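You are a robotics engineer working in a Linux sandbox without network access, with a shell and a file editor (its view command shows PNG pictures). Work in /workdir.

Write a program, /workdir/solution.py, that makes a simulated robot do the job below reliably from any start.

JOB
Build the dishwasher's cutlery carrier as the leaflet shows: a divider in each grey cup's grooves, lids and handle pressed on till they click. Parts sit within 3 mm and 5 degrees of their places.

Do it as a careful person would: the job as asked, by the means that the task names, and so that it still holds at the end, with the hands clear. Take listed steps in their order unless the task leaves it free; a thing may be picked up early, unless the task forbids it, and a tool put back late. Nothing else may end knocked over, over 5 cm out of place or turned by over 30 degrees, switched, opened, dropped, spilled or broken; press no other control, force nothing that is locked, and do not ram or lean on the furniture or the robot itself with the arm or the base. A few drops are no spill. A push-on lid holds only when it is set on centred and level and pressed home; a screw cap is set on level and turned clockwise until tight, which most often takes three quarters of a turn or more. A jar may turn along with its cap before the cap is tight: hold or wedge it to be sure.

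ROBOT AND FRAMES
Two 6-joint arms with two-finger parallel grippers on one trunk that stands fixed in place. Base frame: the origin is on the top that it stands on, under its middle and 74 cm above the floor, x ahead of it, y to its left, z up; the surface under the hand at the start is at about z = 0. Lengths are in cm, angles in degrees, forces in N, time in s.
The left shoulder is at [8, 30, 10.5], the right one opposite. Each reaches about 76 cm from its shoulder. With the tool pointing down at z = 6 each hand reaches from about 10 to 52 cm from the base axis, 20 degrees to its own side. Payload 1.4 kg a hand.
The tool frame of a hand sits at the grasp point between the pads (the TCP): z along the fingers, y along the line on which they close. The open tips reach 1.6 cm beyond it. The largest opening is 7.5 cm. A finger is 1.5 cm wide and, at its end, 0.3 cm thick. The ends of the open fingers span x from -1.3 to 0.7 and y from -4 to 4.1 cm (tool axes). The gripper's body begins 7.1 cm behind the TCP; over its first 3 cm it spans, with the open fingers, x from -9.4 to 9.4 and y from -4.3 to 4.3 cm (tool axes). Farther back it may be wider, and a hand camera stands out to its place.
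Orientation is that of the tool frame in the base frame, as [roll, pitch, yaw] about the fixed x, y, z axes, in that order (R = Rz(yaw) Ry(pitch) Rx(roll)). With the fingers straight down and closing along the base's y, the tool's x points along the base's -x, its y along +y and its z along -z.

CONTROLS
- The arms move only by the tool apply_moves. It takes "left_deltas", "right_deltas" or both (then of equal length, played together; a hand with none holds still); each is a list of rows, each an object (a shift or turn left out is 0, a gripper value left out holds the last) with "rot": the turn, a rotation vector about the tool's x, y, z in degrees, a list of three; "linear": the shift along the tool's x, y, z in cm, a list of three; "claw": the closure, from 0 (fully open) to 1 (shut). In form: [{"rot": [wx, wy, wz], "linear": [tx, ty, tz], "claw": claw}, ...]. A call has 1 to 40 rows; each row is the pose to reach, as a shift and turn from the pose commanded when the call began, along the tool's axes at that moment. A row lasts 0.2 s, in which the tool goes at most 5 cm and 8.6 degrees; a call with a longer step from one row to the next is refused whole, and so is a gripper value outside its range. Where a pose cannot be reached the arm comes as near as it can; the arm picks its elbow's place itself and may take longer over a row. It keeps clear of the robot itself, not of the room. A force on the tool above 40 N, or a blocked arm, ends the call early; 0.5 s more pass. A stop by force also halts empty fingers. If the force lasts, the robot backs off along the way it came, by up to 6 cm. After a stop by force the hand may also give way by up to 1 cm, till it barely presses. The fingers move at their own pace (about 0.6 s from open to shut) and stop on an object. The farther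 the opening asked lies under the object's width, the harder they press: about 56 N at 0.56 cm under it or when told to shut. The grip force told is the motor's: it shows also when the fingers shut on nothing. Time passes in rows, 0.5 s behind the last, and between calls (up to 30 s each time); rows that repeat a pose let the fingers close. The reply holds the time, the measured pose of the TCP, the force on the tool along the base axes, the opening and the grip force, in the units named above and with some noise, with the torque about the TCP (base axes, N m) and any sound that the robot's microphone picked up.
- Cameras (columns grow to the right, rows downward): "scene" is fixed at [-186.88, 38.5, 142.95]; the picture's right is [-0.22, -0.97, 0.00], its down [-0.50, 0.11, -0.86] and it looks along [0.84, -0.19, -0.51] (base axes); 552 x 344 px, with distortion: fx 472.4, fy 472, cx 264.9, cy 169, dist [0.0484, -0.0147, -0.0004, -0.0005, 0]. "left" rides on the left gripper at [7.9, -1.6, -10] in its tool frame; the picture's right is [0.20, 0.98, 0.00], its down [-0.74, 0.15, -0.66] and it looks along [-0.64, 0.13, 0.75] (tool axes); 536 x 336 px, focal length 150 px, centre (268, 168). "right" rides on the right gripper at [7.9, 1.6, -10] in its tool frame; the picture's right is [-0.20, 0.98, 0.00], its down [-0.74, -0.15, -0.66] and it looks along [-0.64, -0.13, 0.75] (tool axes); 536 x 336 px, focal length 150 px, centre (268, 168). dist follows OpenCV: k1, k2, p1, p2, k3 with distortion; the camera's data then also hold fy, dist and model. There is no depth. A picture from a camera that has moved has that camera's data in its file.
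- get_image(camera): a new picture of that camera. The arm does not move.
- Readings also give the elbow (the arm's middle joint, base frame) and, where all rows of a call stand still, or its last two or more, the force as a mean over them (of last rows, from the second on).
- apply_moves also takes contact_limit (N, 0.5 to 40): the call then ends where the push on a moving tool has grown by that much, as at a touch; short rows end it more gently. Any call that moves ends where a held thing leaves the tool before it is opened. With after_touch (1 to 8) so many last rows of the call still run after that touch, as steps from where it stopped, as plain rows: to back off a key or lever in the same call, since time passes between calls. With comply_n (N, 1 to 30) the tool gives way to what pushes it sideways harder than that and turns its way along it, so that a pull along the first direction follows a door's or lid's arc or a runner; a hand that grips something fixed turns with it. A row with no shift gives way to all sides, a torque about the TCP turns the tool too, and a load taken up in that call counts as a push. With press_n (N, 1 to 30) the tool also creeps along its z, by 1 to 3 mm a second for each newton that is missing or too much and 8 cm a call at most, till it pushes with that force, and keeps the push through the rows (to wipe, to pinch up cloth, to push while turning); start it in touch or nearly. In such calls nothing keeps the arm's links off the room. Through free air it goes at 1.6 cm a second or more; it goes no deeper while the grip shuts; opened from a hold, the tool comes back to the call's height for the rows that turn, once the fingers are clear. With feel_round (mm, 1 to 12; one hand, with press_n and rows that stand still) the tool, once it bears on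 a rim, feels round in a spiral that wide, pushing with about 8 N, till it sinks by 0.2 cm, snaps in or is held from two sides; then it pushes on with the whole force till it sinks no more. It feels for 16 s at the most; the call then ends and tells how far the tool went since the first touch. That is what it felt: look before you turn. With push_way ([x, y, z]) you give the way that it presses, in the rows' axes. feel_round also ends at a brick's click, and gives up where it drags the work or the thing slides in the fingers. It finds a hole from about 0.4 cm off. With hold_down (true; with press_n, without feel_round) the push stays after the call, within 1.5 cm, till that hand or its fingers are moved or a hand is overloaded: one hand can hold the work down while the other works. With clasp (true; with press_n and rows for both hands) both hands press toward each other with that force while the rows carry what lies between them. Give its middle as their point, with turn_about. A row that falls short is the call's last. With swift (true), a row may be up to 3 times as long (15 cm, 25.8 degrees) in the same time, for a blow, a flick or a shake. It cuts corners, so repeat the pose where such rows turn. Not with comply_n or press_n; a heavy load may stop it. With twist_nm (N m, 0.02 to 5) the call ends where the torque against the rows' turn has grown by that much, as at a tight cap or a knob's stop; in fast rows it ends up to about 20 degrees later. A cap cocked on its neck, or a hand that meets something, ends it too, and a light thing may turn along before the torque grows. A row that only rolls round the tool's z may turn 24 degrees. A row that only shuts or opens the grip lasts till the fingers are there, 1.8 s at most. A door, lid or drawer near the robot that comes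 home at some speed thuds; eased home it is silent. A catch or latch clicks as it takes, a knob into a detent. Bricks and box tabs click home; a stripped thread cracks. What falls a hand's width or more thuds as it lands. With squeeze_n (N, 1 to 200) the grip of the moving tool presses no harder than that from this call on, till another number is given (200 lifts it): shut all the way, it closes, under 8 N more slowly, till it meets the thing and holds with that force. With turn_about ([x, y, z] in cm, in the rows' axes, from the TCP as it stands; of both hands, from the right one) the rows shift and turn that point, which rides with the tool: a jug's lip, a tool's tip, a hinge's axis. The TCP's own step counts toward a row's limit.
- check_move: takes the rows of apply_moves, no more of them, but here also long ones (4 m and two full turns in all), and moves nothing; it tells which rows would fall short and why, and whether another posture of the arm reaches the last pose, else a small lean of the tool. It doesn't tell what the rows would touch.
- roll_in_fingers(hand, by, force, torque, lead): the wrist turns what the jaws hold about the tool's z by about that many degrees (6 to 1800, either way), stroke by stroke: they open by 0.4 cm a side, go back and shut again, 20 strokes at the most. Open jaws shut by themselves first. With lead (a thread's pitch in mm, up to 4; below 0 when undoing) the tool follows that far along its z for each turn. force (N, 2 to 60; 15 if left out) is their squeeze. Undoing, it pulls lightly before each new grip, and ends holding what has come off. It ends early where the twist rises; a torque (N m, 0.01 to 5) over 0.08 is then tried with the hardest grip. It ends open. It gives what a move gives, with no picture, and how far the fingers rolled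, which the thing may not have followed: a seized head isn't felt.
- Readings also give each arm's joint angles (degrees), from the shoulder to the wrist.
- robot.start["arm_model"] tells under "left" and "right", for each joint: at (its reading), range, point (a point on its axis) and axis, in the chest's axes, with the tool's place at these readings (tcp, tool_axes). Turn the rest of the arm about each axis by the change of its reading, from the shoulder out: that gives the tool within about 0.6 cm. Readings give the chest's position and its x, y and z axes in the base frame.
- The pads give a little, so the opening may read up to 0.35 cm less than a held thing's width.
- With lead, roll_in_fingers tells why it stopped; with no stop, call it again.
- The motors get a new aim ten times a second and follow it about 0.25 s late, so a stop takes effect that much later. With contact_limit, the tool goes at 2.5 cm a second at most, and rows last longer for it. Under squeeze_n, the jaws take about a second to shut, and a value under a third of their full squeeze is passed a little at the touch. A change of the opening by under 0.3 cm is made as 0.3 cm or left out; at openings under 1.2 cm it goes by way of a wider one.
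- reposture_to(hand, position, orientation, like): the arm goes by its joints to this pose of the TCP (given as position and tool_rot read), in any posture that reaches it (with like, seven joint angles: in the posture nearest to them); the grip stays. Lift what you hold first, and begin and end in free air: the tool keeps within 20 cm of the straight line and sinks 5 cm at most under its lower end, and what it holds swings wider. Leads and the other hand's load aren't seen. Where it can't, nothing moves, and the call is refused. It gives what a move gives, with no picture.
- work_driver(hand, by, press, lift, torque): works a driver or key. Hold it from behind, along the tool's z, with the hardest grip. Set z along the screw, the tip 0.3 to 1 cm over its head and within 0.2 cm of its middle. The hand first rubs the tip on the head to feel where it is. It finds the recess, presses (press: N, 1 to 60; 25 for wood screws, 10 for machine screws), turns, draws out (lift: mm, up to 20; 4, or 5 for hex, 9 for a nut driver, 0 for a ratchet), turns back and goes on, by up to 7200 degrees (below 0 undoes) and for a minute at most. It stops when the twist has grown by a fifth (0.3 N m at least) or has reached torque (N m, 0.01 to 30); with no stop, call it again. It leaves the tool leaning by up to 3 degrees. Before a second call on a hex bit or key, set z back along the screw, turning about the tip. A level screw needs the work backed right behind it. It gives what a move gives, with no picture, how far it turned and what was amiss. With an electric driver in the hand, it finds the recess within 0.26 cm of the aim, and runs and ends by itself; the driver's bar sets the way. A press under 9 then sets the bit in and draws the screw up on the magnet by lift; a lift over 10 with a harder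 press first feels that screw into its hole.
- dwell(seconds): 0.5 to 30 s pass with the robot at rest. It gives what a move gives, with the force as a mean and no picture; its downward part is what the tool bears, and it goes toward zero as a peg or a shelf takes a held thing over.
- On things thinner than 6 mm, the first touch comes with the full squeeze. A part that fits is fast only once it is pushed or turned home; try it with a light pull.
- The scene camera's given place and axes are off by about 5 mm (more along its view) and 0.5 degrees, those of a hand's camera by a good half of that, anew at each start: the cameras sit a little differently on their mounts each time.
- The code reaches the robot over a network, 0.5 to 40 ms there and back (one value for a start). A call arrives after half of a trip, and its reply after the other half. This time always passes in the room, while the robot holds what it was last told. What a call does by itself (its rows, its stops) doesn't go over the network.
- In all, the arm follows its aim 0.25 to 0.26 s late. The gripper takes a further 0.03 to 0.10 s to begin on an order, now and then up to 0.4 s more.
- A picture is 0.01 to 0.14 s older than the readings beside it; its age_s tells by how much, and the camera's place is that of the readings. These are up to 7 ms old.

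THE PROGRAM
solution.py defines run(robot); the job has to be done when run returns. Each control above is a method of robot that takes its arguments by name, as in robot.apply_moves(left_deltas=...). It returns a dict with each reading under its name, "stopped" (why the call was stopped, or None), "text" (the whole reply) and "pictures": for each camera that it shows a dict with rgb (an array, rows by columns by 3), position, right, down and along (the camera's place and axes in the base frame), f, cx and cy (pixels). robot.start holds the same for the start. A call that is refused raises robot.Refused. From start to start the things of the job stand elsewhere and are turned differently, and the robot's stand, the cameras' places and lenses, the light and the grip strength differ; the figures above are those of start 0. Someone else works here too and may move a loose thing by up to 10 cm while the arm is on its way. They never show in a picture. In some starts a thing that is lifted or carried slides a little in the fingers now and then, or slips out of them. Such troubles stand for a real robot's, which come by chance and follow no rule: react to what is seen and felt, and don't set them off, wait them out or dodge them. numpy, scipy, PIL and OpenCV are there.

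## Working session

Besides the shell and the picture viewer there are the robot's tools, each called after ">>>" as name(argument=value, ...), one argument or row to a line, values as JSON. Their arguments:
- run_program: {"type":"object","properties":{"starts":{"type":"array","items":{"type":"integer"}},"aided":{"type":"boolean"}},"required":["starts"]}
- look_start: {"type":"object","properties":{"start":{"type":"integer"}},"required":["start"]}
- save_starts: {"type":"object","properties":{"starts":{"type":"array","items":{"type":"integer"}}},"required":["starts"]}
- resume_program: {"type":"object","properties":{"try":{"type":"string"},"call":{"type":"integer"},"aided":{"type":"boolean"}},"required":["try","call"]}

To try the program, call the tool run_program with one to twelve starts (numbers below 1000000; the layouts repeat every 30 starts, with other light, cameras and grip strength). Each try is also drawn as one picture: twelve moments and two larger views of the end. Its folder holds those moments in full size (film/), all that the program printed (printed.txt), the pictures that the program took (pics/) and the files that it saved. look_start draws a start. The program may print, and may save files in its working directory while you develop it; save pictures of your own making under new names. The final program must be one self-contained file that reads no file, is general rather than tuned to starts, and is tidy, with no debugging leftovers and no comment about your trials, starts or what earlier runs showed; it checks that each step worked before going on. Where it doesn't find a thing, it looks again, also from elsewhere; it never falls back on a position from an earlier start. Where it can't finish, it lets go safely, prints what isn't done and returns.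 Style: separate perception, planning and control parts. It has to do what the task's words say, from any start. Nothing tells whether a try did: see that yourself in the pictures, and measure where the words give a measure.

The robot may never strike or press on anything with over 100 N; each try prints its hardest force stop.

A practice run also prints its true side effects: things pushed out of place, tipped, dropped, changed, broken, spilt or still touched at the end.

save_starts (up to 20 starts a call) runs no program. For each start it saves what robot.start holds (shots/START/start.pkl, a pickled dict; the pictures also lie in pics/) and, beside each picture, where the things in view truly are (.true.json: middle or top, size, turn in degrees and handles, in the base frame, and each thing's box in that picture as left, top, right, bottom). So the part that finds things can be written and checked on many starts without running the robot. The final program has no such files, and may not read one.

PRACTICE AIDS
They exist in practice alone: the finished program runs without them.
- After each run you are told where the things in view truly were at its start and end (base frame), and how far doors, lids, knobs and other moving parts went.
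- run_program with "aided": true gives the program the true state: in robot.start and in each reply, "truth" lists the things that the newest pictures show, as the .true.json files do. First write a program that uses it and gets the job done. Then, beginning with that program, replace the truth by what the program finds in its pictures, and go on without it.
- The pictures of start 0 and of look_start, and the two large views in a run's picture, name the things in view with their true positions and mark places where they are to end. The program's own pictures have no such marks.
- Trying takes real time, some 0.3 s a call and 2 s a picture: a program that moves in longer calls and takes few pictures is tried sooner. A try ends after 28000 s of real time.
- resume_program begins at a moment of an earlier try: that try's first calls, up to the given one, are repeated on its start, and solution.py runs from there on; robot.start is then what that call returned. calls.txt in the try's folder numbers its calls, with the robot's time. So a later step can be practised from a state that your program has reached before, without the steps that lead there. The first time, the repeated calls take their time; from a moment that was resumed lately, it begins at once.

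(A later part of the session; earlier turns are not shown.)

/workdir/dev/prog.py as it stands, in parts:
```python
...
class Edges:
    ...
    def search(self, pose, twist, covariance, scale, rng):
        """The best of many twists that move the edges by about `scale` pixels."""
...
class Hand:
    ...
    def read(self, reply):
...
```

>>> run_program(
  starts=[104,107,86,72,55,77],
  aided=true,
)

```text
start 104: the program ran to its end; ended at 804 s after 496 calls; force stops 0; side effects: none; picture: runs/024_start104/film.png
truly, at the start (base frame, cm): carrier frame middle [22.9, -12.8, 1.8], turned 62.0 degrees; cutlery cup middle [27.7, 15.8, 5.0], turned 173.0 degrees; divider middle [28.5, -34.7, 5.7], turned 2.0 degrees; cutlery cup middle [40.7, 22.4, 5.0], turned -87.0 degrees; divider middle [36.3, -34.4, 5.7], turned 2.0 degrees; cutlery cup middle [15.4, 20.5, 5.0], turned -166.0 degrees; divider middle [44.1, -34.1, 5.7], turned 2.0 degrees; small-parts cup middle [42.4, 12.6, 5.0], turned 110.0 degrees; slotted lid middle [41.6, -24.4, 1.3], turned -82.0 degrees; slotted lid middle [43.2, -6.2, 1.3], turned -86.0 degrees; slotted lid middle [42.5, -15.6, 1.3], turned -85.0 degrees; mesh lid middle [41.1, 1.6, 1.3], turned -89.0 degrees; carrier handle middle [33.3, -45.1, 10.1], turned 3.0 degrees; bell cover middle [29.9, 35.0, 1.4], turned -90.0 degrees; divider stand middle [36.3, -34.4, 1.5], turned 2.0 degrees; hot handle middle [38.9, 34.0, 1.3], turned -70.0 degrees
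truly, at the end (base frame, cm): carrier frame middle [23.2, -12.6, 1.8], turned 62.0 degrees; cutlery cup middle [24.6, -9.8, 5.4], turned 62.0 degrees; divider middle [21.8, -15.4, 5.2], turned 63.0 degrees; cutlery cup middle [27.6, -4.4, 5.4], turned -118.0 degrees; divider middle [24.7, -9.8, 5.2], turned 62.0 degrees; cutlery cup middle [21.7, -15.4, 5.4], turned -117.0 degrees; divider middle [27.6, -4.4, 5.2], turned 62.0 degrees; small-parts cup middle [18.8, -20.9, 5.4], turned 63.0 degrees; slotted lid middle [24.6, -9.8, 11.1], turned 62.0 degrees; slotted lid middle [21.7, -15.4, 11.1], turned -117.0 degrees; slotted lid middle [27.6, -4.4, 11.1], turned -118.0 degrees; mesh lid middle [18.8, -20.9, 11.1], turned -117.0 degrees; carrier handle middle [23.2, -12.6, 9.3], turned 62.0 degrees; bonnet nut middle [22.4, 35.0, 0.8], turned -90.0 degrees; bell cover middle [29.9, 35.0, 1.4], turned -90.0 degrees; bonnet nut middle [22.4, 43.5, 0.8], turned -90.0 degrees
Setback: the green cup does not go in
Setback: the slotted lid is not where it was
Setback: the slotted lid slipped out of the fingers
Setback: the handle does not go in
The carrier is built.
calls 496 sim 803.9 real 1511 cpu 121

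start 107: the program ran to its end; ended at 2074 s after 1130 calls; force stops 0; side effects: none; picture: runs/024_start107/film.png
truly, at the start (base frame, cm): carrier frame middle [22.6, -14.5, 1.8], turned 100.0 degrees; cutlery cup middle [34.0, 12.3, 5.0], turned -74.0 degrees; cutlery cup middle [40.1, 23.1, 5.0], turned -10.0 degrees; divider middle [25.6, -35.8, 5.7], turned -1.0 degrees; cutlery cup middle [22.7, 22.5, 5.0], turned 77.0 degrees; divider middle [33.4, -35.9, 5.7], turned -1.0 degrees; small-parts cup middle [53.7, 12.2, 5.0], turned 128.0 degrees; slotted lid middle [37.3, -25.3, 1.3], turned -82.0 degrees; slotted lid middle [39.5, -6.2, 1.3], turned -76.0 degrees; slotted lid middle [40.1, -15.3, 1.3], turned -80.0 degrees; mesh lid middle [39.9, 2.9, 1.3], turned -87.0 degrees; carrier handle middle [34.7, -44.9, 10.1], turned -6.0 degrees; hot handle middle [38.9, 34.0, 1.3], turned -70.0 degrees; bell cover middle [29.9, 35.0, 1.4], turned -90.0 degrees; dome nut middle [46.4, 39.0, 1.1], turned -90.0 degrees; cold handle middle [38.9, 44.0, 1.3], turned -35.0 degrees
truly, at the end (base frame, cm): carrier frame middle [22.5, -9.5, 1.8], turned 88.0 degrees; cutlery cup middle [22.6, -6.4, 5.4], turned -92.0 degrees; cutlery cup middle [22.8, -0.2, 5.4], turned -93.0 degrees; cutlery cup middle [22.3, -12.6, 5.4], turned 88.0 degrees; small-parts cup middle [22.0, -18.9, 5.4], turned 88.0 degrees; slotted lid middle [22.6, -6.4, 11.1], turned 88.0 degrees; slotted lid middle [22.8, -0.2, 11.1], turned -93.0 degrees; slotted lid middle [22.3, -12.6, 11.1], turned -92.0 degrees; mesh lid middle [20.4, -19.3, 11.9], turned -82.0 degrees; carrier handle middle [34.7, -44.9, 10.1], turned -6.0 degrees; bonnet nut middle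 [22.4, 35.0, 0.8], turned -90.0 degrees; bell cover middle [29.9, 35.0, 1.4], turned -90.0 degrees; bonnet nut middle [22.4, 43.5, 0.8], turned -90.0 degrees; divider stand middle [25.6, -35.7, 1.5], turned -1.0 degrees; bell cover middle [29.9, 43.5, 1.4], turned -90.0 degrees; handle stand middle [34.7, -44.9, 1.7], turned -6.0 degrees
Setback: no way to seat a divider
Setback: the mesh lid does not go in
Setback: the mesh lid does not go in
Setback: the mesh lid does not go in
Setback: the mesh lid does not go in
Setback: the mesh lid does not go in
Setback: the mesh lid does not go in
Setback: the mesh lid does not go in
Setback: the frame is not where it was
Setback: missed the green cup
Setback: cannot find the frame
Setback: missed the green cup
Setback: the mesh lid does not go in
Setback: the frame is not where it was
Not in place: green cup, mesh lid, handle
calls 1130 sim 2074.1 real 4034 cpu 380

start 86: the program ran to its end; ended at 764 s after 440 calls; force stops 0; side effects: none; picture: runs/024_start86/film.png
truly, at the start (base frame, cm): carrier frame middle [24.0, -29.1, 1.8], turned -83.0 degrees; cutlery cup middle [13.4, -7.3, 5.0], turned -75.0 degrees; divider middle [13.9, -50.1, 5.7], turned -10.0 degrees; cutlery cup middle [56.0, -2.5, 5.0], turned -64.0 degrees; divider middle [21.6, -51.4, 5.7], turned -10.0 degrees; cutlery cup middle [30.3, -6.6, 5.0], turned 89.0 degrees; divider middle [29.3, -52.7, 5.7], turned -10.0 degrees; small-parts cup middle [41.7, -7.7, 5.0], turned -78.0 degrees; slotted lid middle [41.6, -50.1, 1.3], turned -77.0 degrees; slotted lid middle [43.2, -26.2, 1.3], turned -76.0 degrees; slotted lid middle [41.5, -40.0, 1.3], turned -112.0 degrees; mesh lid middle [42.7, -16.8, 1.3], turned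 -92.0 degrees; carrier handle middle [35.2, -64.9, 10.1], turned -8.0 degrees; cold handle middle [38.9, 24.0, 1.3], turned -35.0 degrees; bell cover middle [29.9, 23.5, 1.4], turned -90.0 degrees; dome nut middle [46.4, 19.0, 1.1], turned -90.0 degrees
truly, at the end (base frame, cm): carrier frame middle [23.3, -10.7, 1.8], turned -94.0 degrees; cutlery cup middle [23.5, -7.6, 5.4], turned -94.0 degrees; cutlery cup middle [23.0, -13.8, 5.4], turned -94.0 degrees; divider middle [23.5, -7.5, 5.2], turned 86.0 degrees; cutlery cup middle [24.0, -1.4, 5.4], turned 86.0 degrees; divider middle [24.0, -1.3, 5.2], turned 86.0 degrees; small-parts cup middle [22.6, -20.0, 5.4], turned -94.0 degrees; slotted lid middle [24.0, -1.4, 11.1], turned 86.0 degrees; slotted lid middle [23.0, -13.8, 11.1], turned 86.0 degrees; slotted lid middle [23.5, -7.6, 11.1], turned -94.0 degrees; mesh lid middle [22.6, -20.0, 11.1], turned -94.0 degrees; carrier handle middle [23.3, -10.7, 9.3], turned 86.0 degrees; faucet base middle [35.4, 46.0, 6.3], turned -90.0 degrees; divider stand middle [21.6, -51.5, 1.5], turned -10.0 degrees; bell cover middle [29.9, 23.5, 1.4], turned -90.0 degrees; cold handle middle [38.9, 24.0, 1.3], turned -35.0 degrees
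The carrier is built.
calls 440 sim 764.2 real 1364 cpu 104

start 72: the program ran to its end; ended at 801 s after 470 calls; force stops 0; side effects: none; picture: runs/024_start72/film.png
truly, at the start (base frame, cm): carrier frame middle [29.4, -30.1, 1.8], turned -91.0 degrees; cutlery cup middle [9.9, -13.3, 5.0], turned 145.0 degrees; divider middle [26.6, -53.5, 5.7], turned 0.0 degrees; cutlery cup middle [35.3, -7.9, 5.0], turned 5.0 degrees; divider middle [34.4, -53.5, 5.7], turned 0.0 degrees; cutlery cup middle [22.6, -7.5, 5.0], turned 39.0 degrees; divider middle [42.2, -53.5, 5.7], turned 0.0 degrees; small-parts cup middle [15.5, 5.4, 5.0], turned 123.0 degrees; slotted lid middle [44.4, -45.0, 1.3], turned -96.0 degrees; slotted lid middle [43.2, -26.7, 1.3], turned -95.0 degrees; slotted lid middle [43.8, -36.5, 1.3], turned -86.0 degrees; mesh lid middle [47.3, -10.8, 1.3], turned 5.0 degrees; carrier handle middle [31.2, -62.3, 10.1], turned -3.0 degrees; cold handle middle [38.9, 24.0, 1.3], turned -35.0 degrees; bell cover middle [29.9, 23.5, 1.4], turned -90.0 degrees; dome nut middle [46.4, 19.0, 1.1], turned -90.0 degrees
truly, at the end (base frame, cm): carrier frame middle [22.5, -10.3, 1.8], turned -93.0 degrees; cutlery cup middle [23.0, -0.9, 5.4], turned 87.0 degrees; divider middle [22.4, -13.3, 5.2], turned 86.0 degrees; cutlery cup middle [22.4, -13.4, 5.4], turned -94.0 degrees; divider middle [22.6, -7.1, 5.2], turned 87.0 degrees; cutlery cup middle [22.6, -7.1, 5.4], turned -93.0 degrees; divider middle [23.0, -0.9, 5.2], turned 86.0 degrees; small-parts cup middle [22.0, -19.5, 5.4], turned 87.0 degrees; slotted lid middle [22.4, -13.4, 11.1], turned 86.0 degrees; slotted lid middle [23.0, -0.9, 11.1], turned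 -93.0 degrees; slotted lid middle [22.6, -7.1, 11.1], turned 86.0 degrees; mesh lid middle [22.0, -19.5, 11.1], turned 87.0 degrees; carrier handle middle [22.5, -10.3, 9.3], turned 87.0 degrees; faucet base middle [35.4, 46.0, 6.3], turned -90.0 degrees; bonnet nut middle [22.4, 23.5, 0.8], turned -90.0 degrees; bell cover middle [29.9, 23.5, 1.4], turned -90.0 degrees
Setback: the grey cup is not where it was
Setback: the slotted lid does not go in
Setback: the slotted lid does not go in
The carrier is built.
calls 470 sim 800.6 real 1468 cpu 114

start 55: the program ran to its end; ended at 574 s after 344 calls; force stops 0; side effects: none; picture: runs/024_start55/film.png
truly, at the start (base frame, cm): carrier frame middle [25.9, -20.0, 1.8], turned -90.0 degrees; cutlery cup middle [1.7, -15.2, 5.0], turned 26.0 degrees; divider middle [29.5, -45.2, 5.7], turned 0.0 degrees; cutlery cup middle [49.3, 16.1, 5.0], turned 91.0 degrees; divider middle [37.3, -45.2, 5.7], turned 0.0 degrees; cutlery cup middle [12.5, 12.5, 5.0], turned 29.0 degrees; divider middle [45.1, -45.2, 5.7], turned 0.0 degrees; small-parts cup middle [44.3, 2.4, 5.0], turned 78.0 degrees; slotted lid middle [40.1, -35.3, 1.3], turned 76.0 degrees; slotted lid middle [39.1, -16.6, 1.3], turned 91.0 degrees; slotted lid middle [43.3, -24.8, 1.3], turned -101.0 degrees; mesh lid middle [44.5, -6.9, 1.3], turned -77.0 degrees; carrier handle middle [28.7, -53.2, 10.1], turned -1.0 degrees; cold handle middle [38.9, 34.0, 1.3], turned -35.0 degrees; hot handle middle [38.9, 24.0, 1.3], turned -70.0 degrees; dome nut middle [46.4, 29.0, 1.1], turned -90.0 degrees
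truly, at the end (base frame, cm): carrier frame middle [22.9, -10.5, 1.8], turned -94.0 degrees; cutlery cup middle [23.1, -7.3, 5.4], turned -94.0 degrees; divider middle [22.7, -13.5, 5.2], turned 86.0 degrees; cutlery cup middle [22.7, -13.5, 5.4], turned -94.0 degrees; divider middle [23.1, -7.3, 5.2], turned 85.0 degrees; cutlery cup middle [23.6, -1.1, 5.4], turned -94.0 degrees; divider middle [23.6, -1.1, 5.2], turned 85.0 degrees; small-parts cup middle [22.2, -19.7, 5.4], turned 86.0 degrees; slotted lid middle [40.1, -35.3, 1.3], turned 76.0 degrees; slotted lid middle [24.4, -1.0, 11.7], turned 73.0 degrees; slotted lid middle [43.3, -24.8, 1.3], turned -101.0 degrees; mesh lid middle [44.5, -6.9, 1.3], turned -77.0 degrees; carrier handle middle [28.7, -53.2, 10.1], turned -1.0 degrees; divider stand middle [37.3, -45.2, 1.5], turned 0.0 degrees; handle stand middle [28.7, -53.2, 1.7], turned -1.0 degrees; filter housing middle [25.4, -72.0, 6.0], turned -90.0 degrees
Setback: the grey cup does not go in
Setback: no way to seat a divider
Setback: the left arm was stopped on its way
Setback: the left arm was stopped on its way
Setback: the left arm was stopped on its way
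Setback: the left arm was stopped on its way
Setback: the left arm was stopped on its way
Setback: the left arm was stopped on its way
Setback: the left arm was stopped on its way
Setback: the left arm was stopped on its way
Setback: the left arm was stopped on its way
Setback: the left arm was stopped on its way
Setback: the left arm was stopped on its way
Setback: the left arm was stopped on its way
Setback: the left arm was stopped on its way
Not in place: mesh lid, slotted lid, slotted lid, slotted lid, handle
calls 344 sim 574.0 real 1053 cpu 116

start 77: the program ran to its end; ended at 833 s after 508 calls; force stops 0; side effects: none; picture: runs/024_start77/film.png
truly, at the start (base frame, cm): carrier frame middle [22.6, -14.5, 1.8], turned 100.0 degrees; cutlery cup middle [34.0, 12.3, 5.0], turned -74.0 degrees; cutlery cup middle [40.1, 23.1, 5.0], turned -10.0 degrees; divider middle [25.6, -35.8, 5.7], turned -1.0 degrees; cutlery cup middle [22.7, 22.5, 5.0], turned 77.0 degrees; divider middle [33.4, -35.9, 5.7], turned -1.0 degrees; small-parts cup middle [53.7, 12.2, 5.0], turned 128.0 degrees; slotted lid middle [37.3, -25.3, 1.3], turned -82.0 degrees; slotted lid middle [39.5, -6.2, 1.3], turned -76.0 degrees; slotted lid middle [40.1, -15.3, 1.3], turned -80.0 degrees; mesh lid middle [39.9, 2.9, 1.3], turned -87.0 degrees; carrier handle middle [34.7, -44.9, 10.1], turned -6.0 degrees; hot handle middle [38.9, 34.0, 1.3], turned -70.0 degrees; bell cover middle [29.9, 35.0, 1.4], turned -90.0 degrees; dome nut middle [46.4, 39.0, 1.1], turned -90.0 degrees; cold handle middle [38.9, 44.0, 1.3], turned -35.0 degrees
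truly, at the end (base frame, cm): carrier frame middle [21.1, -9.9, 1.8], turned 87.0 degrees; cutlery cup middle [21.3, -6.8, 5.4], turned -93.0 degrees; divider middle [21.0, -13.0, 5.2], turned 87.0 degrees; cutlery cup middle [21.7, -0.6, 5.4], turned -93.0 degrees; divider middle [21.4, -6.8, 5.2], turned 87.0 degrees; cutlery cup middle [21.0, -13.0, 5.4], turned 87.0 degrees; divider middle [21.7, -0.5, 5.2], turned 87.0 degrees; small-parts cup middle [20.6, -19.3, 5.4], turned 86.0 degrees; slotted lid middle [21.3, -6.8, 11.1], turned 86.0 degrees; slotted lid middle [21.7, -0.6, 11.1], turned -93.0 degrees; slotted lid middle [21.0, -13.0, 11.1], turned -93.0 degrees; mesh lid middle [20.6, -19.3, 11.1], turned -94.0 degrees; carrier handle middle [21.1, -9.9, 9.3], turned 87.0 degrees; bonnet nut middle [22.4, 35.0, 0.8], turned -90.0 degrees; bell cover middle [29.9, 35.0, 1.4], turned -90.0 degrees; bonnet nut middle [22.4, 43.5, 0.8], turned -90.0 degrees
Setback: the grey cup does not go in
Setback: no way to seat a divider
The carrier is built.
calls 508 sim 833.1 real 1509 cpu 118
```

```bash
cd /workdir; for s in 104 107 86 72 55 77; do echo "== $s"; grep -E "REAL|WATCH" runs/024_start$s/trace.txt | sed -E 's/WATCH 1/w/; s/WATCH 0/-/; s/REAL //; s/(grey|green) cup/C/; s/divider/D/; s/(slotted|mesh) lid/L/; s/handle/H/; s/ True/+/; s/ False/X/; s/0([X+])/\1/' | tr -d ' ' | tr '\n' ' '; echo; done; awk '/slotted lid left/,0' runs/024_start55/trace.txt | cut -c1-220 | sed -E 's/ +/ /g' | head -60
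```

```text
== 104
w C1.7+ w C1.7+ w C1.4+ w C1.7X C1.0+ w D1.2+ w D1.2+ w D1.2+ w L1.7+ L1.0+ w L1.4X w L1.7+ w L1.4+ w H1.7X w H1.0+ 
== 107
w C1.2+ w C1.4+ w C1.7+ w C1.4+ w D1.7+ w D1.4+ D1.0+ w L1.4+ w L1.2+ w L1.4+ w L1.2+ w L1.4+ w L1.7X L1.0+ w L1.2+ w L1.4+ w L1.7+ L1.0+ w L1.2+ w L1.4X w L1.7+ L1.0+ w L1.2+ w L1.4X w L1.7+ L1.0+ w L1.2+ w L1.4X w L1.7X L1.0+ w L1.2X w L1.4+ w L1.7X L1.0+ w L1.2X w L1.4+ w L1.7+ L1.0+ w L1.2X w L1.4+ w L1.7+ 
== 86
w C1.7+ w C1.4+ w C1.2+ w C1.2+ w D1.2+ w D1.4+ w D1.4+ w L1.7+ w L1.2+ w L1.2+ w L1.7+ w H1.4+ 
== 72
w C1.7+ C1.0+ w C1.7+ w C1.4+ w D1.2+ w D1.2+ w D1.2+ w L1.4+ w L1.4+ w L1.7X L1.0+ w L1.7X L1.0+ w L1.2+ w H1.4+ 
== 55
w C1.7X C1.0+ w C1.7+ w C1.7+ w C1.7+ w D1.2+ w D1.2+ D1.0+ w L1.4X - L1.7X 
== 77
w C1.2+ w C1.7X C1.0X w C1.2X w C1.4+ w C1.4+ w C1.4+ w D1.7+ w D1.2+ D1.0X w D1.2+ w L1.4+ w L1.4+ w L1.2+ w L1.7+ w H1.2+ 
```

```bash
cd /workdir && awk '/slotted lid (left|right) cost/,0' runs/024_start55/trace.txt | cut -c1-250 | sed -E 's/ +/ /g' | head -64
```

```text
[497.5 #285] slotted lid right cost 2.06 [0. 0. 2.8] [-1 1]
 #286 t=500.8 r rows=9 {} [ 38.61 -18.07 7.85] F [-1.3 0.1 -0.3] w 3.21 
 pic117 #287 t=500.8 r jump 0.08 0.07 slotted_lid1:0.68/193/1.00 e=[-0.79 -0.17 0.01] -0.3 tilt 0.0/0 others 0.63 0.70 0.67 0.51 0.67
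 #288 t=502.6 r rows=5 {} [ 38.89 -17.55 6.23] F [0.5 0.1 0.4] w 3.21 
 pic118 #289 t=502.6 r jump 0.14 0.17 slotted_lid1:0.65/195/0.95 e=[-0.77 -0.16 0.01] -0.3 tilt 0.0/0 others 0.63 0.74 0.67 0.60 0.72
 #290 t=504.5 r rows=6 {} [ 38.92 -16.4 3.44] F [ 0. 0.3 -0.3] w 3.21 
 #291 t=505.4 r rows=2 {} [ 38.95 -16.62 2.95] F [-1.4 -1.3 -0.4] w 3.21 
 #292 t=506.8 r rows=1 {'squeeze_n': 40} [ 38.99 -16.65 2.94] F [-0.3 -0.4 -0.4] w 1.12 
[506.8 #292] width 1.12
 #293 t=508.5 r rows=6 {} [ 38.91 -16.62 6.02] F [-0.2 0.7 0. ] w 1.12 
 pic119 #294 t=508.5 r jump 0.07 0.16 slotted_lid1:0.65/198/0.71 e=[-0.72 -0.18 0.01] -0.1 tilt 0.4/0 others 0.66 0.76 0.65 0.67 0.78
 #295 t=512.0 r rows=13 {} [23.01 -0.86 16.56] F [-0.2 -0.6 -1.9] w 1.12 
 pic120 #296 t=512.0 r jump 0.28 0.52 slotted_lid1:0.64/200/0.72 e=[-0.52 0.01 0.25] -0.4 tilt 8.8/8 grey_cup1:0.66/166/0.41 e=[-0.51 -0.04 0.35] -0.5 tilt 0.5/0 others 0.00 0.43 0.69 0.61
[512.0 #296] attempt failed
 #297 t=514.4 r rows=6 {} [22.87 -1.14 16.17] F [0.4 1.7 1.5] w 1.12 
[514.4 #297] attempt failed
 #298 t=516.1 r rows=6 {} [22.85 -1.15 16.29] F [1.2 1.4 1.3] w 1.12 
 #300 t=520.4 l rows=15 {} [13.76 5.62 22.44] F [ 0.8 0.1 -0.2] w 2.62 
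WATCH 1
 pic122 #301 t=520.4 r jump 0.03 0.05 slotted_lid1:0.63/199/0.72 e=[-0.48 0.02 0.26] -0.5 tilt 8.4/7 grey_cup1:0.66/153/0.40 e=[-0.5 -0.32 0.34] -0.6 tilt 0.5/0 others 0.28!grey_cup2/335/0.5 0.00 0.68 0.49
 pic123 #302 t=520.4 l jump 0.19 0.30 slotted_lid1:0.66/93/0.87 e=[-0.48 -0.25 0.07] -0.7 tilt 7.4/7 grey_cup1:0.63/91/0.62 e=[-0.5 -0.32 0.37] -0.8 tilt 0.5/0 others 0.71 0.70 0.00 0.81
 #303 t=522.5 r rows=4 {} [23.43 -0.76 15.51] F [-0.7 0.2 0. ] w 1.12 
 #304 t=523.4 r rows=2 {} [23.41 -0.72 15.18] F [0.9 0.4 0.2] w 1.12 
 pic124 #305 t=523.4 r jump 0.06 0.12 slotted_lid1:0.64/183/0.76 e=[-0.5 0.02 0.25] -0.4 tilt 8.9/8 grey_cup1:0.65/143/0.35 e=[-0.48 -0.33 0.36] -0.7 tilt 0.5/0 others 0.00 0.29!grey_cup2/350/0.5 0.68 0.53
 pic125 #306 t=523.4 l jump 0.00 0.08 slotted_lid1:0.65/104/0.85 e=[-0.5 -0.23 0. ] -0.5 tilt 8.1/8 grey_cup1:0.59/82/0.45 e=[-0.49 -0.32 0.36] -0.7 tilt 0.5/0 others 0.67 0.62 0.00 0.83
 #307 t=525.0 r rows=2 {} [23.39 -0.67 15.03] F [0.6 0.4 0. ] w 1.12 
 #308 t=529.6 r rows=20 {} [23.25 -0.6 13.35] F [-0.7 -1.4 -0.5] w 1.12 
 SLIP frame0 [ 0.37 -0.05 0. 0.02 -0.05 -0.35]
 pic126 #309 t=529.6 r jump 0.21 0.16 slotted_lid1:0.64/198/0.59 e=[-0.38 -0.14 0.06] -0.5 tilt 0.1/1 grey_cup1:0.59/116/0.23 BAD e=[-0.45 0.03 0.35] -1.1 tilt 0.5/0 others 0.00 0.55 0.00 0.58
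 SLIP frame0 [-0.22 -0.42 -0. 0.01 -0.01 -5.62]
 pic127 #310 t=529.6 l jump 0.01 0.08 slotted_lid1:0.66/91/0.83 e=[-0.41 -0.54 0.05] -0.5 tilt 1.0/1 grey_cup1:0.73/94/0.22 e=[ 0.86 -0.35 0.35] -6.8 tilt 0.4/0 others 0.73 0.00 0.00 0.83
[529.6 #310] level 0.03 0.13 [-0.38 1.22 0.1 -0.15 0.55 6.28]
REAL slotted lid 1.40 False
[529.6 #310] attempt failed
 #311 t=532.0 r rows=6 {} [24.34 -0.82 16.09] F [1.2 1.3 0. ] w 1.10 
 #313 t=537.4 l rows=38 {} [18.1 -0.3 36.8] F [ 0.7 0.3 -0.8] w 2.62 left hand out of reach, approached as far as the arm can: row 18 (row 18: the arm would meet the other arm; short by 1.4 cm and 6.0 degrees)
 #314 t=538.4 l rows=22 {} [18.1 -0.3 36.8] F [ 0.4 0. -0.8] w 2.62 left hand out of reach, approached as far as the arm can: row 1 (row 1: the arm would meet the other arm; short by 0.8 cm and 3.0 degrees)
 #315 t=539.4 l rows=18 {} [18.1 -0.3 36.8] F [-0.6 -0.2 -0.3] w 2.62 left hand out of reach, approached as far as the arm can: row 1 (row 1: the arm would meet the other arm; short by 0.7 cm and 3.0 degrees)
 #316 t=540.3 l rows=23 {} [18.1 -0.3 36.81] F [ 0.2 0.5 -0.3] w 2.62 left hand out of reach, approached as far as the arm can: row 1 (row 1: the arm would meet the other arm; short by 0.9 cm and 3.0 degrees)
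WATCH 0
 pic129 #317 t=540.3 r jump 0.22 0.44 slotted_lid1:0.59/205/0.75 e=[-0.39 -0.31 0.27] -0.5 tilt 10.7/8 grey_cup1:0.64/192/0.47 e=[-0.38 -0.47 0.34] -0.9 tilt 0.4/0 others 0.00 0.30 0.63 0.49
 #318 t=541.7 r rows=5 {} [24.31 -0.82 16.06] F [0.3 0.7 0.3] w 1.10 right hand out of reach, approached as far as the arm can: row 2 (row 2: the arm would meet the other arm; short by 0.5 cm and 3.0 degrees)
 #319 t=542.8 r rows=4 {} [24.24 -0.8 16.07] F [ 0.1 -0.6 -0.3] w 1.10 right hand out of reach, approached as far as the arm can: row 3 (row 3: the arm would meet the other arm; short by 0.6 cm and 3.0 degrees)
 pic130 #320 t=542.8 r jump 0.02 0.02 slotted_lid1:0.68/174/0.73 e=[-0.31 -0.09 0.3 ] -0.5 tilt 9.2/8 grey_cup1:0.64/199/0.48 e=[-0.39 -0.45 0.34] -1.0 tilt 0.4/0 others 0.00 0.28 0.61 0.49
 #321 t=544.6 r rows=5 {} [24.05 -0.93 16.38] F [ 0.3 -0.8 -0.4] w 1.10 right hand out of reach, approached as far as the arm can: row 4 (row 4: the arm would meet the other arm; short by 0.6 cm and 2.0 degrees)
 #322 t=546.1 r rows=5 {} [23.79 -1.07 16.65] F [-0.5 -0.4 -0.3] w 1.10 
 #323 t=548.9 r rows=29 {} [23.73 -1.17 16.35] F [-0.6 -0.7 -0.2] w 1.10 right hand out of reach, approached as far as the arm can: row 11 (row 11: the arm would meet the other arm; short by 0.6 cm and 2.0 degrees)
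 pic131 #324 t=548.9 r jump 0.09 0.17 slotted_lid1:0.64/195/0.72 e=[-0.36 -0.09 0.3 ] -0.5 tilt 11.4/10 grey_cup1:0.70/177/0.45 e=[-0.4 -0.45 0.34] -0.9 tilt 0.4/0 others 0.27!grey_cup2/337/0.5 0.92 0.61 0.41
[548.9 #324] level 0.00 3.93 [ 0.3 -0.75 3.28 -3.15 -11.24 -12.65]
REAL slotted lid 1.70 False
[548.9 #324] attempt failed
 #325 t=550.3 r rows=10 {} [23.73 -1.16 16.36] F [ 0.4 -0.1 0.4] w 1.10 right hand out of reach, approached as far as the arm can: row 1 (row 1: the arm would meet the other arm; short by 0.3 cm and 2.0 degrees)
 #326 t=551.0 l rows=18 {} [18.12 -0.31 36.84] F [0.2 0. 0.1] w 2.62 left hand out of reach, approached as far as the arm can: row 1 (row 1: the arm would meet the other arm; short by 1.4 cm and 3.0 degrees)
[551.0 #326] SETBACK Setback('the left arm was stopped on its way')
 #327 t=551.9 l rows=18 {} [18.12 -0.31 36.84] F [ 0.1 -0.7 0.3] w 2.62 left hand out of reach, approached as far as the arm can: row 1 (row 1: the arm would meet the other arm; short by 1.3 cm and 3.0 degrees)
[551.9 #327] SETBACK Setback('the left arm was stopped on its way')
 #328 t=553.5 l rows=18 {} [18.12 -0.31 36.84] F [-0.5 0.4 -0.7] w 2.62 left hand out of reach, approached as far as the arm can: row 1 (row 1: the arm would meet the other arm; short by 1.4 cm and 3.0 degrees)
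[553.5 #328] SETBACK Setback('the left arm was stopped on its way')
 #329 t=554.4 l rows=18 {} [18.12 -0.31 36.84] F [ 0.1 -0.3 -1.1] w 2.62 left hand out of reach, approached as far as the arm can: row 1 (row 1: the arm would meet the other arm; short by 1.4 cm and 3.0 degrees)
[554.4 #329] SETBACK Setback('the left arm was stopped on its way')
 #330 t=555.2 l rows=18 {} [18.12 -0.31 36.85] F [-0.7 -0.2 -0.5] w 2.62 left hand out of reach, approached as far as the arm can: row 1 (row 1: the arm would meet the other arm; short by 1.4 cm and 3.0 degrees)
[555.2 #330] SETBACK Setback('the left arm was stopped on its way')
 #331 t=556.8 l rows=18 {} [18.13 -0.31 36.85] F [-1.2 -0.1 -0.6] w 2.62 left hand out of reach, approached as far as the arm can: row 1 (row 1: the arm would meet the other arm; short by 1.4 cm and 3.0 degrees)
[556.8 #331] SETBACK Setback('the left arm was stopped on its way')
```

```bash
cd /workdir && awk '/mesh lid (left|right) cost/,0' runs/024_start107/trace.txt | cut -c1-250 | sed -E 's/ +/ /g' | head -62
```

```text
[696.8 #399] mesh lid left cost 7.16 [0. 0. 2.8] [1 1]
 #400 t=700.6 l rows=16 {} [39.8 5.04 6.59] F [ 0.7 -0.2 0.3] w 3.22 
 pic162 #401 t=700.6 l jump 0.30 0.41 mesh_lid0:0.75/176/1.00 e=[ 0.4 -0.25 0. ] -0.5 tilt 0.0/0 others 0.63 0.72 0.65 0.36 0.66
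 #402 t=702.4 l rows=5 {} [40.01 4.77 5.42] F [-0.2 0.3 -0.7] w 3.22 
 pic163 #403 t=702.4 l jump 0.18 0.29 mesh_lid0:0.69/168/0.96 e=[ 0.4 -0.25 0. ] -0.5 tilt 0.0/0 others 0.59 0.72 0.69 0.39 0.69
 #404 t=704.3 l rows=6 {} [39.91 3.1 2.82] F [ 0.3 -0.4 0.7] w 3.22 
 #405 t=705.3 l rows=2 {} [39.94 2.78 2.85] F [-0.2 -0.2 0.5] w 3.22 
 #406 t=706.6 l rows=1 {'squeeze_n': 40} [39.95 2.68 2.9 ] F [0. 1. 0.] w 1.12 
[706.6 #406] width 1.12
 #407 t=708.4 l rows=6 {} [39.97 2.81 5.46] F [-1.4 -0.3 -0.6] w 1.12 
 pic164 #408 t=708.4 l jump 0.08 0.10 mesh_lid0:0.69/132/0.72 e=[ 0.47 -0.66 -0.04] -0.7 tilt 2.3/1 others 0.62 0.73 0.78 0.43 0.37
 #409 t=712.5 l rows=15 {} [ 21.08 -18.69 16. ] F [-0.9 0.9 -1. ] w 1.12 
 pic165 #410 t=712.5 l jump 0.10 0.21 mesh_lid0:0.63/132/0.72 e=[ 0.49 -0.59 -0.21] -0.3 tilt 8.5/10 green_cup0:0.41/142/0.38 BAD e=[0.55 0.1 0.3 ] 1.8 tilt 0.3/0 others 0.00 0.71 0.00 0.59
[712.5 #410] attempt failed
 #411 t=714.5 l rows=6 {} [ 20.96 -18.81 15.61] F [ 0.5 -0.5 0.3] w 1.12 
[714.5 #411] attempt failed
 #412 t=716.5 l rows=7 {} [ 21.01 -18.74 15.66] F [ 1.6 -2.3 1. ] w 1.12 
 #414 t=722.4 r rows=23 {} [ 41.22 -23.49 20.35] F [ 0.4 -0.2 0.2] w 3.22 
WATCH 1
 pic167 #415 t=722.4 l jump 0.06 0.06 mesh_lid0:0.52/135/0.72 e=[ 0.5 -0.39 -0.17] -1.0 tilt 11.3/9 green_cup0:0.39/105/0.29 BAD e=[0.57 0.1 0.3 ] 1.8 tilt 0.3/0 others 0.88 0.00 0.68 0.75
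 pic168 #416 t=722.4 r jump 0.37 0.44 mesh_lid0:0.56/155/0.92 e=[ 0.43 -0.23 -0.11] -0.9 tilt 11.1/9 green_cup0:0.56/284/0.77 e=[0.49 0.25 0.29] 1.8 tilt 0.2/0 others 0.72 0.75 0.71 0.51
 #417 t=724.9 l rows=5 {} [ 21.25 -19.5 14.75] F [-0.7 4.4 -2.5] w 1.12 
 #418 t=725.9 l rows=2 {} [ 21.22 -19.65 14.89] F [-0.8 1.8 0.1] w 1.12 
 pic169 #419 t=725.9 l jump 0.14 0.41 mesh_lid0:0.55/134/0.72 e=[ 0.26 -0.22 -0.18] -1.4 tilt 7.8/7 green_cup0:0.52/112/0.29 e=[0.48 0.25 0.29] 2.0 tilt 0.2/0 others 0.00 0.00 0.64 0.36
 pic170 #420 t=725.9 r jump 0.05 0.26 mesh_lid0:0.65/170/0.85 e=[ 0.22 0.01 -0.07] -1.3 tilt 5.5/7 green_cup0:0.55/275/0.68 e=[0.44 0.29 0.29] 1.9 tilt 0.2/0 others 0.72 0.77 0.71 0.48
 #421 t=727.6 l rows=2 {} [ 21.33 -19.66 14.57] F [-1.1 -1.7 0. ] w 1.12 
 #422 t=728.6 l rows=2 {} [ 21.19 -19.69 14.93] F [ 0. 1.7 -1.1] w 1.12 
 #423 t=733.2 l rows=20 {} [ 20.86 -19.49 13.77] F [-0.7 2.5 -0.3] w 1.12 
 pic171 #424 t=733.2 l jump 0.08 0.27 mesh_lid0:0.71/120/0.69 e=[ 0.31 -0.07 -0.1 ] -0.9 tilt 1.3/2 green_cup0:0.72/61/0.19 e=[0.44 0.18 0.29] 0.8 tilt 0.2/0 others 0.00 0.88 0.68 0.53
 pic172 #425 t=733.2 r jump 0.04 0.20 mesh_lid0:0.58/155/0.85 e=[ 0.28 -0.35 -0.75] -0.9 tilt 1.0/2 green_cup0:0.60/253/0.51 e=[0.41 0.18 0.29] 0.9 tilt 0.2/0 others 0.70 0.76 0.69 0.50
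[733.2 #425] level 0.00 -0.18 [-0.17 -0.06 -0.24 -0.3 0.86 0.23]
REAL mesh lid 1.40 True
 #426 t=736.5 l rows=12 {} [ 20.9 -19.16 13.57] F [ 1.1 -2.1 10.2] w 1.12 
 #427 t=739.2 l rows=11 {} [ 20.84 -19.22 13.22] F [ 0.6 -0.6 17.8] w 1.12 
 #428 t=741.6 l rows=9 {} [ 20.74 -19.04 12.88] F [-0.9 1.3 20.8] w 1.12 
 #429 t=743.7 l rows=8 {} [ 20.8 -19.01 12.3 ] F [ 1.3 -1.4 25.6] w 1.12 
 #430 t=745.7 l rows=7 {} [ 21.01 -20.13 13.87] F [ 0.8 -1.2 1.6] w 1.12 stops so far: 1 | stopped in row 7 (left hand): the arm was blocked; the commanded pose is now the measured one
 #431 t=747.0 l rows=4 {} [ 20.75 -19.06 13.58] F [0.3 1. 0.9] w 1.12 stops so far: 1
[747.0 #431] attempt failed
 #432 t=748.8 l rows=6 {} [ 20.52 -17.98 14.88] F [ 0.5 2.5 -0.7] w 1.12 stops so far: 1
 #434 t=757.1 r rows=36 {} [ 43.13 -20.64 16.71] F [-3.1 -0.2 -1.4] w 3.22 stops so far: 1
WATCH 1
 pic174 #435 t=757.1 l jump 0.11 0.08 mesh_lid0:0.66/127/0.71 e=[ 0.4 -0.18 -0.26] -0.9 tilt 3.7/4 green_cup0:0.00/0/0.04 BAD e=[0.43 0.19 0.29] 0.9 tilt 0.2/0 others 0.96 0.00 0.70 0.00
 pic175 #436 t=757.1 r jump 0.08 0.39 mesh_lid0:0.60/146/0.76 e=[ 0.37 0.11 -0.59] -0.6 tilt 3.5/4 green_cup0:0.49/232/0.61 e=[0.36 0.22 0.28] 0.9 tilt 0.3/0 others 0.68 0.74 0.71 0.71
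 #437 t=759.2 l rows=5 {} [ 20.92 -19.59 15.56] F [ 0.5 -2.2 0.3] w 1.12 stops so far: 1
 pic176 #438 t=759.2 l jump 0.10 0.21 mesh_lid0:0.66/134/0.77 e=[ 0.63 0.06 -0.22] -0.3 tilt 10.2/11 green_cup0:0.61/122/0.33 BAD e=[0.6 0.21 0.28] 1.1 tilt 0.3/0 others 0.62 0.00 0.00 0.53
 SLIP green_cup0 [-0.24 -0.4 0.7 0.89 0.45 -1.14]
 pic177 #439 t=759.2 r jump 0.04 0.15 mesh_lid0:0.69/157/0.77 e=[ 0.58 -0.08 -0.63] -0.1 tilt 7.7/11 green_cup0:0.61/199/0.53 e=[ 0.96 -0.12 0.98] -0.4 tilt 1.3/0 others 0.64 0.74 0.70 0.72
 #440 t=761.1 l rows=4 {} [ 21.76 -19.66 16.4 ] F [-0.1 0.7 -0.2] w 1.12 stops so far: 1
 #441 t=762.1 l rows=2 {} [ 21.82 -19.79 16.47] F [-0.8 1.6 -0.1] w 1.12 stops so far: 1
 #442 t=767.0 l rows=22 {} [ 21.52 -19.53 14.56] F [ 0.3 1.4 -1. ] w 1.12 stops so far: 1
 pic178 #443 t=767.0 l jump 0.17 0.30 mesh_lid0:0.64/127/0.77 e=[ 0.51 -0.17 -0.17] -0.3 tilt 5.0/5 green_cup0:0.78/23/0.08 BAD e=[ 0.95 -0.13 0.98] -0.4 tilt 1.3/0 others 0.00 0.00 0.64 0.53
 pic179 #444 t=767.0 r jump 0.01 0.05 mesh_lid0:0.70/136/0.73 e=[ 0.56 -0.09 -0.16] -0.2 tilt 4.7/5 green_cup0:0.59/142/0.35 e=[ 0.97 -0.14 1.02] -0.4 tilt 1.3/0 others 0.69 0.77 0.72 0.71
[767.0 #444] level -0.03 0.62 [ 0. -0.17 0.44 -0.11 3.88 0.15]
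REAL mesh lid 1.70 False
[767.0 #444] attempt failed
 #445 t=769.2 l rows=6 {} [ 21.19 -19.22 16.7 ] F [ 0.3 -2.9 0.8] w 1.12 stops so far: 1
 #446 t=773.6 r rows=18 {} [ 24.13 -38.49 25.95] F [ 0.4 1.2 -1.6] w 3.22 stops so far: 1
 #447 t=774.6 l rows=2 {} [ 21.14 -19.19 17.09] F [ 0.1 -0.8 -0.1] w 1.12 stops so far: 1
[774.6 #447] SETBACK Setback('the mesh lid does not go in')
[774.6 #447] mesh lid left cost 5.35 [0.09 0.03 2.73] [1 1]
 #448 t=776.6 l rows=2 {} [ 21.09 -19.11 16.94] F [ 0.1 -0.3 -0.2] w 1.12 stops so far: 1
```

```bash
cd /workdir && grep -l "meet the other arm" runs/*/trace.txt | tr '\n' ' '; echo; python3 - <<'E'
import re,glob,numpy as np
for f in sorted(glob.glob('runs/0[12][0-9]_start*/trace.txt')):
    if int(f[5:8])<15: continue
    L=open(f).read().split('\n'); res=[]; first=False
    for i,l in enumerate(L):
        if re.search(r'\] (slotted|mesh) lid (left|right) cost',l): first=True
        m=re.search(r'lid\d:(\S+) e=\[([^\]]*)\].*?tilt ([6-9]|10)\.\d/\d+ (?:grey|green)_cup\d:\S+ (?:BAD )?e=\[([^\]]*)\]',l)
        if m and first:
            a,b=np.float64(m[2].split()),np.float64(m[4].split()); res.append('%.2f/%.2f(%.2f)'%(b[2],a[2]-b[2],np.hypot(*(a-b)[:2]))); first=False
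    if res: print(f[5:-10],' '.join(res[:5]))
E
grep -E "green_cup0:|green cup|lowered|SLIP" runs/024_start107/trace.txt | awk '/green cup (left|right)/,0' | cut -c1-170 | sed -E 's/ +/ /g' | head -32
```

```text
runs/012_start33/trace.txt runs/013_start49/trace.txt runs/014_start54/trace.txt runs/024_start104/trace.txt runs/024_start107/trace.txt runs/024_start55/trace.txt runs/024_start72/trace.txt 
015_start35 0.01/-0.01(0.11) 0.06/-0.11(0.27) -0.00/-0.02(0.08) -0.03/-0.05(0.13)
015_start36 0.03/-0.08(0.09) -0.09/-0.01(0.38) 0.01/0.00(0.07) -0.02/0.03(0.03)
015_start38 -0.04/0.01(0.26) 0.07/-0.21(0.11) -0.01/-0.04(0.01) -0.07/-0.07(0.10)
015_start43 0.02/-0.04(0.02) -0.02/-0.09(0.41) -0.07/-0.01(0.11)
015_start45 0.01/-0.06(0.12) 0.13/-0.10(0.12) 0.04/-0.41(0.33) 0.03/-0.02(0.03)
015_start46 0.03/-0.11(0.06) 0.01/-0.03(0.09) 0.02/-0.04(0.03) -0.02/-0.04(0.23)
015_start51 0.03/-0.07(0.09) 0.01/-0.04(0.33) 0.07/-0.10(0.09) -0.01/-0.16(0.37)
015_start55 -0.03/0.04(0.20) 0.10/-0.12(0.07) 0.05/-0.21(0.35) 0.73/-0.71(0.45) 0.00/0.02(0.08)
017_start14 -0.01/-0.02(0.06)
019_start71 0.01/-0.02(0.13) 0.00/-0.08(0.06) -0.00/-0.03(0.10) -0.01/-0.12(0.05)
019_start79 0.01/-0.10(0.11) 0.00/-0.04(0.07) -0.00/-0.04(0.31)
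020_start70 0.03/-0.01(0.10) 0.02/-0.04(0.10) 0.03/-0.02(0.01) 0.02/-0.02(0.03)
020_start71 0.01/-0.05(0.08) 0.01/-0.09(0.04) 0.01/-0.08(0.08) 0.00/-0.04(0.04)
020_start72 0.02/-0.11(0.03) 0.01/-0.13(0.37) -0.00/-0.08(0.09) -0.01/-0.04(0.14)
020_start73 0.06/-0.03(0.09) 0.04/-0.02(0.05) 0.03/-0.10(0.01) 0.00/-0.06(0.03)
020_start74 -0.02/-0.01(0.09) -0.02/-0.03(0.06) -0.02/-0.01(0.30) -0.05/-0.08(0.19)
020_start79 0.01/-0.08(0.06) -0.01/-0.01(0.06) -0.01/-0.01(0.13) -0.04/-0.02(0.10)
021_start72 0.02/-0.08(0.07) 0.01/-0.04(0.05) 0.00/-0.07(0.03) -0.01/-0.06(0.08)
021_start80 -0.03/-0.08(0.11) -0.05/-0.11(0.09) -0.05/-0.10(0.01) -0.06/-0.07(0.20)
021_start81 0.00/0.03(0.16) 0.00/-0.01(0.09) 0.00/-0.11(0.09) -0.00/-0.48(0.59)
021_start86 0.33/-0.78(0.56) 0.06/-0.01(0.14) 0.08/-0.09(0.03) 0.05/-0.07(0.04)
021_start87 0.01/-0.04(0.06) -0.00/-0.02(0.08) 0.00/-0.03(0.05) 0.01/-0.07(0.04)
021_start89 0.03/-0.07(0.06) 0.02/-0.08(0.00) 0.02/-0.05(0.08) 0.01/0.02(0.09)
023_start104 0.02/-0.06(0.07) -0.04/0.07(0.36) -0.03/-0.10(0.04) -0.04/-0.13(0.26)
023_start107 -0.02/-0.08(0.00) -0.02/-0.08(0.09) -0.10/0.00(0.35) -0.09/-0.05(0.16)
023_start95 0.01/-0.02(0.09) 0.02/0.01(0.06) 0.00/-0.02(0.07) -0.00/-0.03(0.14)
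024_start104 -0.02/-0.03(0.28) 0.01/-0.11(0.14) 0.00/-0.03(0.08) -0.01/-0.01(0.19)
024_start107 -0.02/-0.01(0.04) -0.01/-0.14(0.45) -0.10/0.04(0.28) 0.30/-0.51(0.69) 1.02/-1.22(0.51)
024_start55 0.35/-0.10(0.05)
024_start72 0.00/-0.10(0.05) -0.02/-0.01(0.02) -0.02/0.02(0.32) -0.03/-0.08(0.42) -0.03/-0.02(0.35)
024_start77 -0.02/0.02(0.03) -0.02/-0.01(0.15) -0.02/-0.08(0.07) -0.02/-0.05(0.16)
024_start86 0.03/-0.04(0.11) 0.02/-0.07(0.06) -0.00/-0.11(0.05) -0.05/-0.02(0.02)
[228.2 #121] green cup left cost 5.30 [0. 4.35 8.9 ] [28. 6.]
 pic52 #123 t=233.0 l jump 0.24 0.36 green_cup0:0.68/293/0.96 e=[ 0.43 -0.24 -0.01] -0.9 tilt 0.0/0 others 0.74 0.66 0.69 0.66 0.77
 pic53 #125 t=234.8 l jump 0.19 0.18 green_cup0:0.68/310/0.95 e=[ 0.43 -0.23 -0.01] -0.8 tilt 0.0/0 others 0.71 0.66 0.68 0.74 0.73
 pic54 #129 t=239.8 l jump 0.14 0.28 green_cup0:0.69/314/0.75 e=[ 0.48 -0.24 -0.17] -0.8 tilt 1.1/0 others 0.69 0.69 0.68 0.83 0.61
 pic55 #131 t=243.2 l jump 0.19 0.22 green_cup0:0.71/315/0.74 e=[ 0.54 -0.02 -0.11] 0.2 tilt 0.5/0 others 0.67 0.62 0.50 0.73 0.00
 pic56 #135 t=248.7 l jump 0.15 0.26 green_cup0:0.68/287/0.95 e=[ 0.57 -0.05 -0. ] -0.0 tilt 0.0/0 others 0.67 0.61 0.50 0.75 0.00
[252.7 #136] green cup right cost 1.43 [-2.75 -2. 8.9 ] [-1 1]
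 pic57 #138 t=256.5 r jump 0.16 0.30 green_cup0:0.67/341/0.97 e=[ 0.57 -0.1 -0.01] 0.0 tilt 0.0/0 others 0.66 0.73 0.73 0.65 0.72
 pic58 #140 t=258.3 r jump 0.15 0.20 green_cup0:0.67/360/0.97 e=[ 0.58 -0.1 -0.01] -0.0 tilt 0.0/0 others 0.68 0.72 0.75 0.66 0.70
 pic59 #144 t=263.2 r jump 0.08 0.15 green_cup0:0.69/414/0.81 e=[ 0.62 -0.09 -0.09] -0.2 tilt 0.2/0 others 0.75 0.61 0.73 0.66 0.63
 pic60 #146 t=268.3 r jump 0.09 0.15 green_cup0:0.65/410/0.80 e=[ 0.5 0.02 -0.13] -0.5 tilt 9.1/9 frame0:0.65/72/0.07 e=[0.53 0.02 0.02] 0.3 tilt 0.0/0 others 0.69 0.
 pic62 #151 t=277.8 r jump 0.01 0.09 green_cup0:0.65/410/0.80 e=[ 0.51 0.06 -0.16] 0.3 tilt 9.3/10 frame0:0.66/74/0.07 e=[ 0.53 -0.07 0.02] 0.3 tilt 0.0/0 others 0.68
 pic63 #152 t=277.8 l jump 0.15 0.32 green_cup0:0.58/125/0.35 e=[ 0.47 0.05 -0.13] 0.3 tilt 9.4/10 frame0:0.00/0/0.00 BAD e=[ 0.54 -0.05 0.02] 0.4 tilt 0.0/0 others 0
 pic64 #155 t=280.9 r jump 0.06 0.17 green_cup0:0.63/409/0.80 e=[ 0.47 0.05 -0.16] -0.1 tilt 9.0/9 frame0:0.68/110/0.11 e=[ 0.53 -0.04 0.02] 0.3 tilt 0.0/0 others 0.7
 pic65 #156 t=280.9 l jump 0.01 0.02 green_cup0:0.65/141/0.64 e=[0.61 0.04 0.07] -0.0 tilt 10.9/9 frame0:0.00/0/0.00 BAD e=[ 0.53 -0.04 0.02] 0.4 tilt 0.0/0 others 0.6
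 pic66 #159 t=287.1 r jump 0.21 0.31 green_cup0:0.68/411/0.79 e=[ 0.66 0.01 -0.1 ] 0.4 tilt 2.6/3 frame0:0.63/122/0.12 e=[ 0.6 -0.04 0.02] 0.3 tilt 0.0/0 others 0.63
 pic67 #160 t=287.1 l jump 0.01 0.03 green_cup0:0.56/61/0.59 e=[ 0.65 0.02 -0.11] 0.3 tilt 2.6/3 frame0:0.00/0/0.00 BAD e=[ 0.45 -0.07 0.02] -0.3 tilt 0.0/0 others 0.
REAL green cup 1.40 True
[289.1 #161] lowered -0.08
 pic68 #164 t=292.2 r jump 0.09 0.24 green_cup0:0.67/343/0.89 e=[ 0.47 -0.06 -0.02] 0.3 tilt 0.0/0 others 0.67 0.67 0.56 0.72 0.60
[348.4 #194] lowered -0.06
[404.6 #225] lowered -0.10
[407.7 #228] haul green cup right 1.64 [ 21.33 -19.21]
 pic97 #230 t=414.3 r jump 0.14 0.33 green_cup0:0.65/342/0.88 e=[ 0.39 0.05 -0.1 ] 0.1 tilt 0.1/0 others 0.62 0.67 0.66 0.71 0.58
 pic98 #232 t=416.2 r jump 0.07 0.16 green_cup0:0.65/355/0.87 e=[ 0.39 0.04 -0.1 ] 0.1 tilt 0.1/0 others 0.64 0.67 0.62 0.65 0.57
 pic99 #238 t=425.8 r jump 0.06 0.24 green_cup0:0.64/343/0.88 e=[ 0.38 -0.04 -0.12] 0.7 tilt 0.1/0 frame0:0.63/114/0.15 e=[ 0.38 -0.11 -0. ] -0.0 tilt 0.0/0 others 0.6
[503.1 #279] lowered 0.08
[548.8 #310] lowered 0.12
 SLIP green_cup0 [ 0.21 -0.06 0.48 0.48 -0.07 1.29]
[634.2 #362] lowered 0.08
[687.4 #395] lowered 0.05
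 pic165 #410 t=712.5 l jump 0.10 0.21 mesh_lid0:0.63/132/0.72 e=[ 0.49 -0.59 -0.21] -0.3 tilt 8.5/10 green_cup0:0.41/142/0.38 BAD e=[0.55 0.1 0.3 ] 1.8 tilt 0.3/0 othe
```

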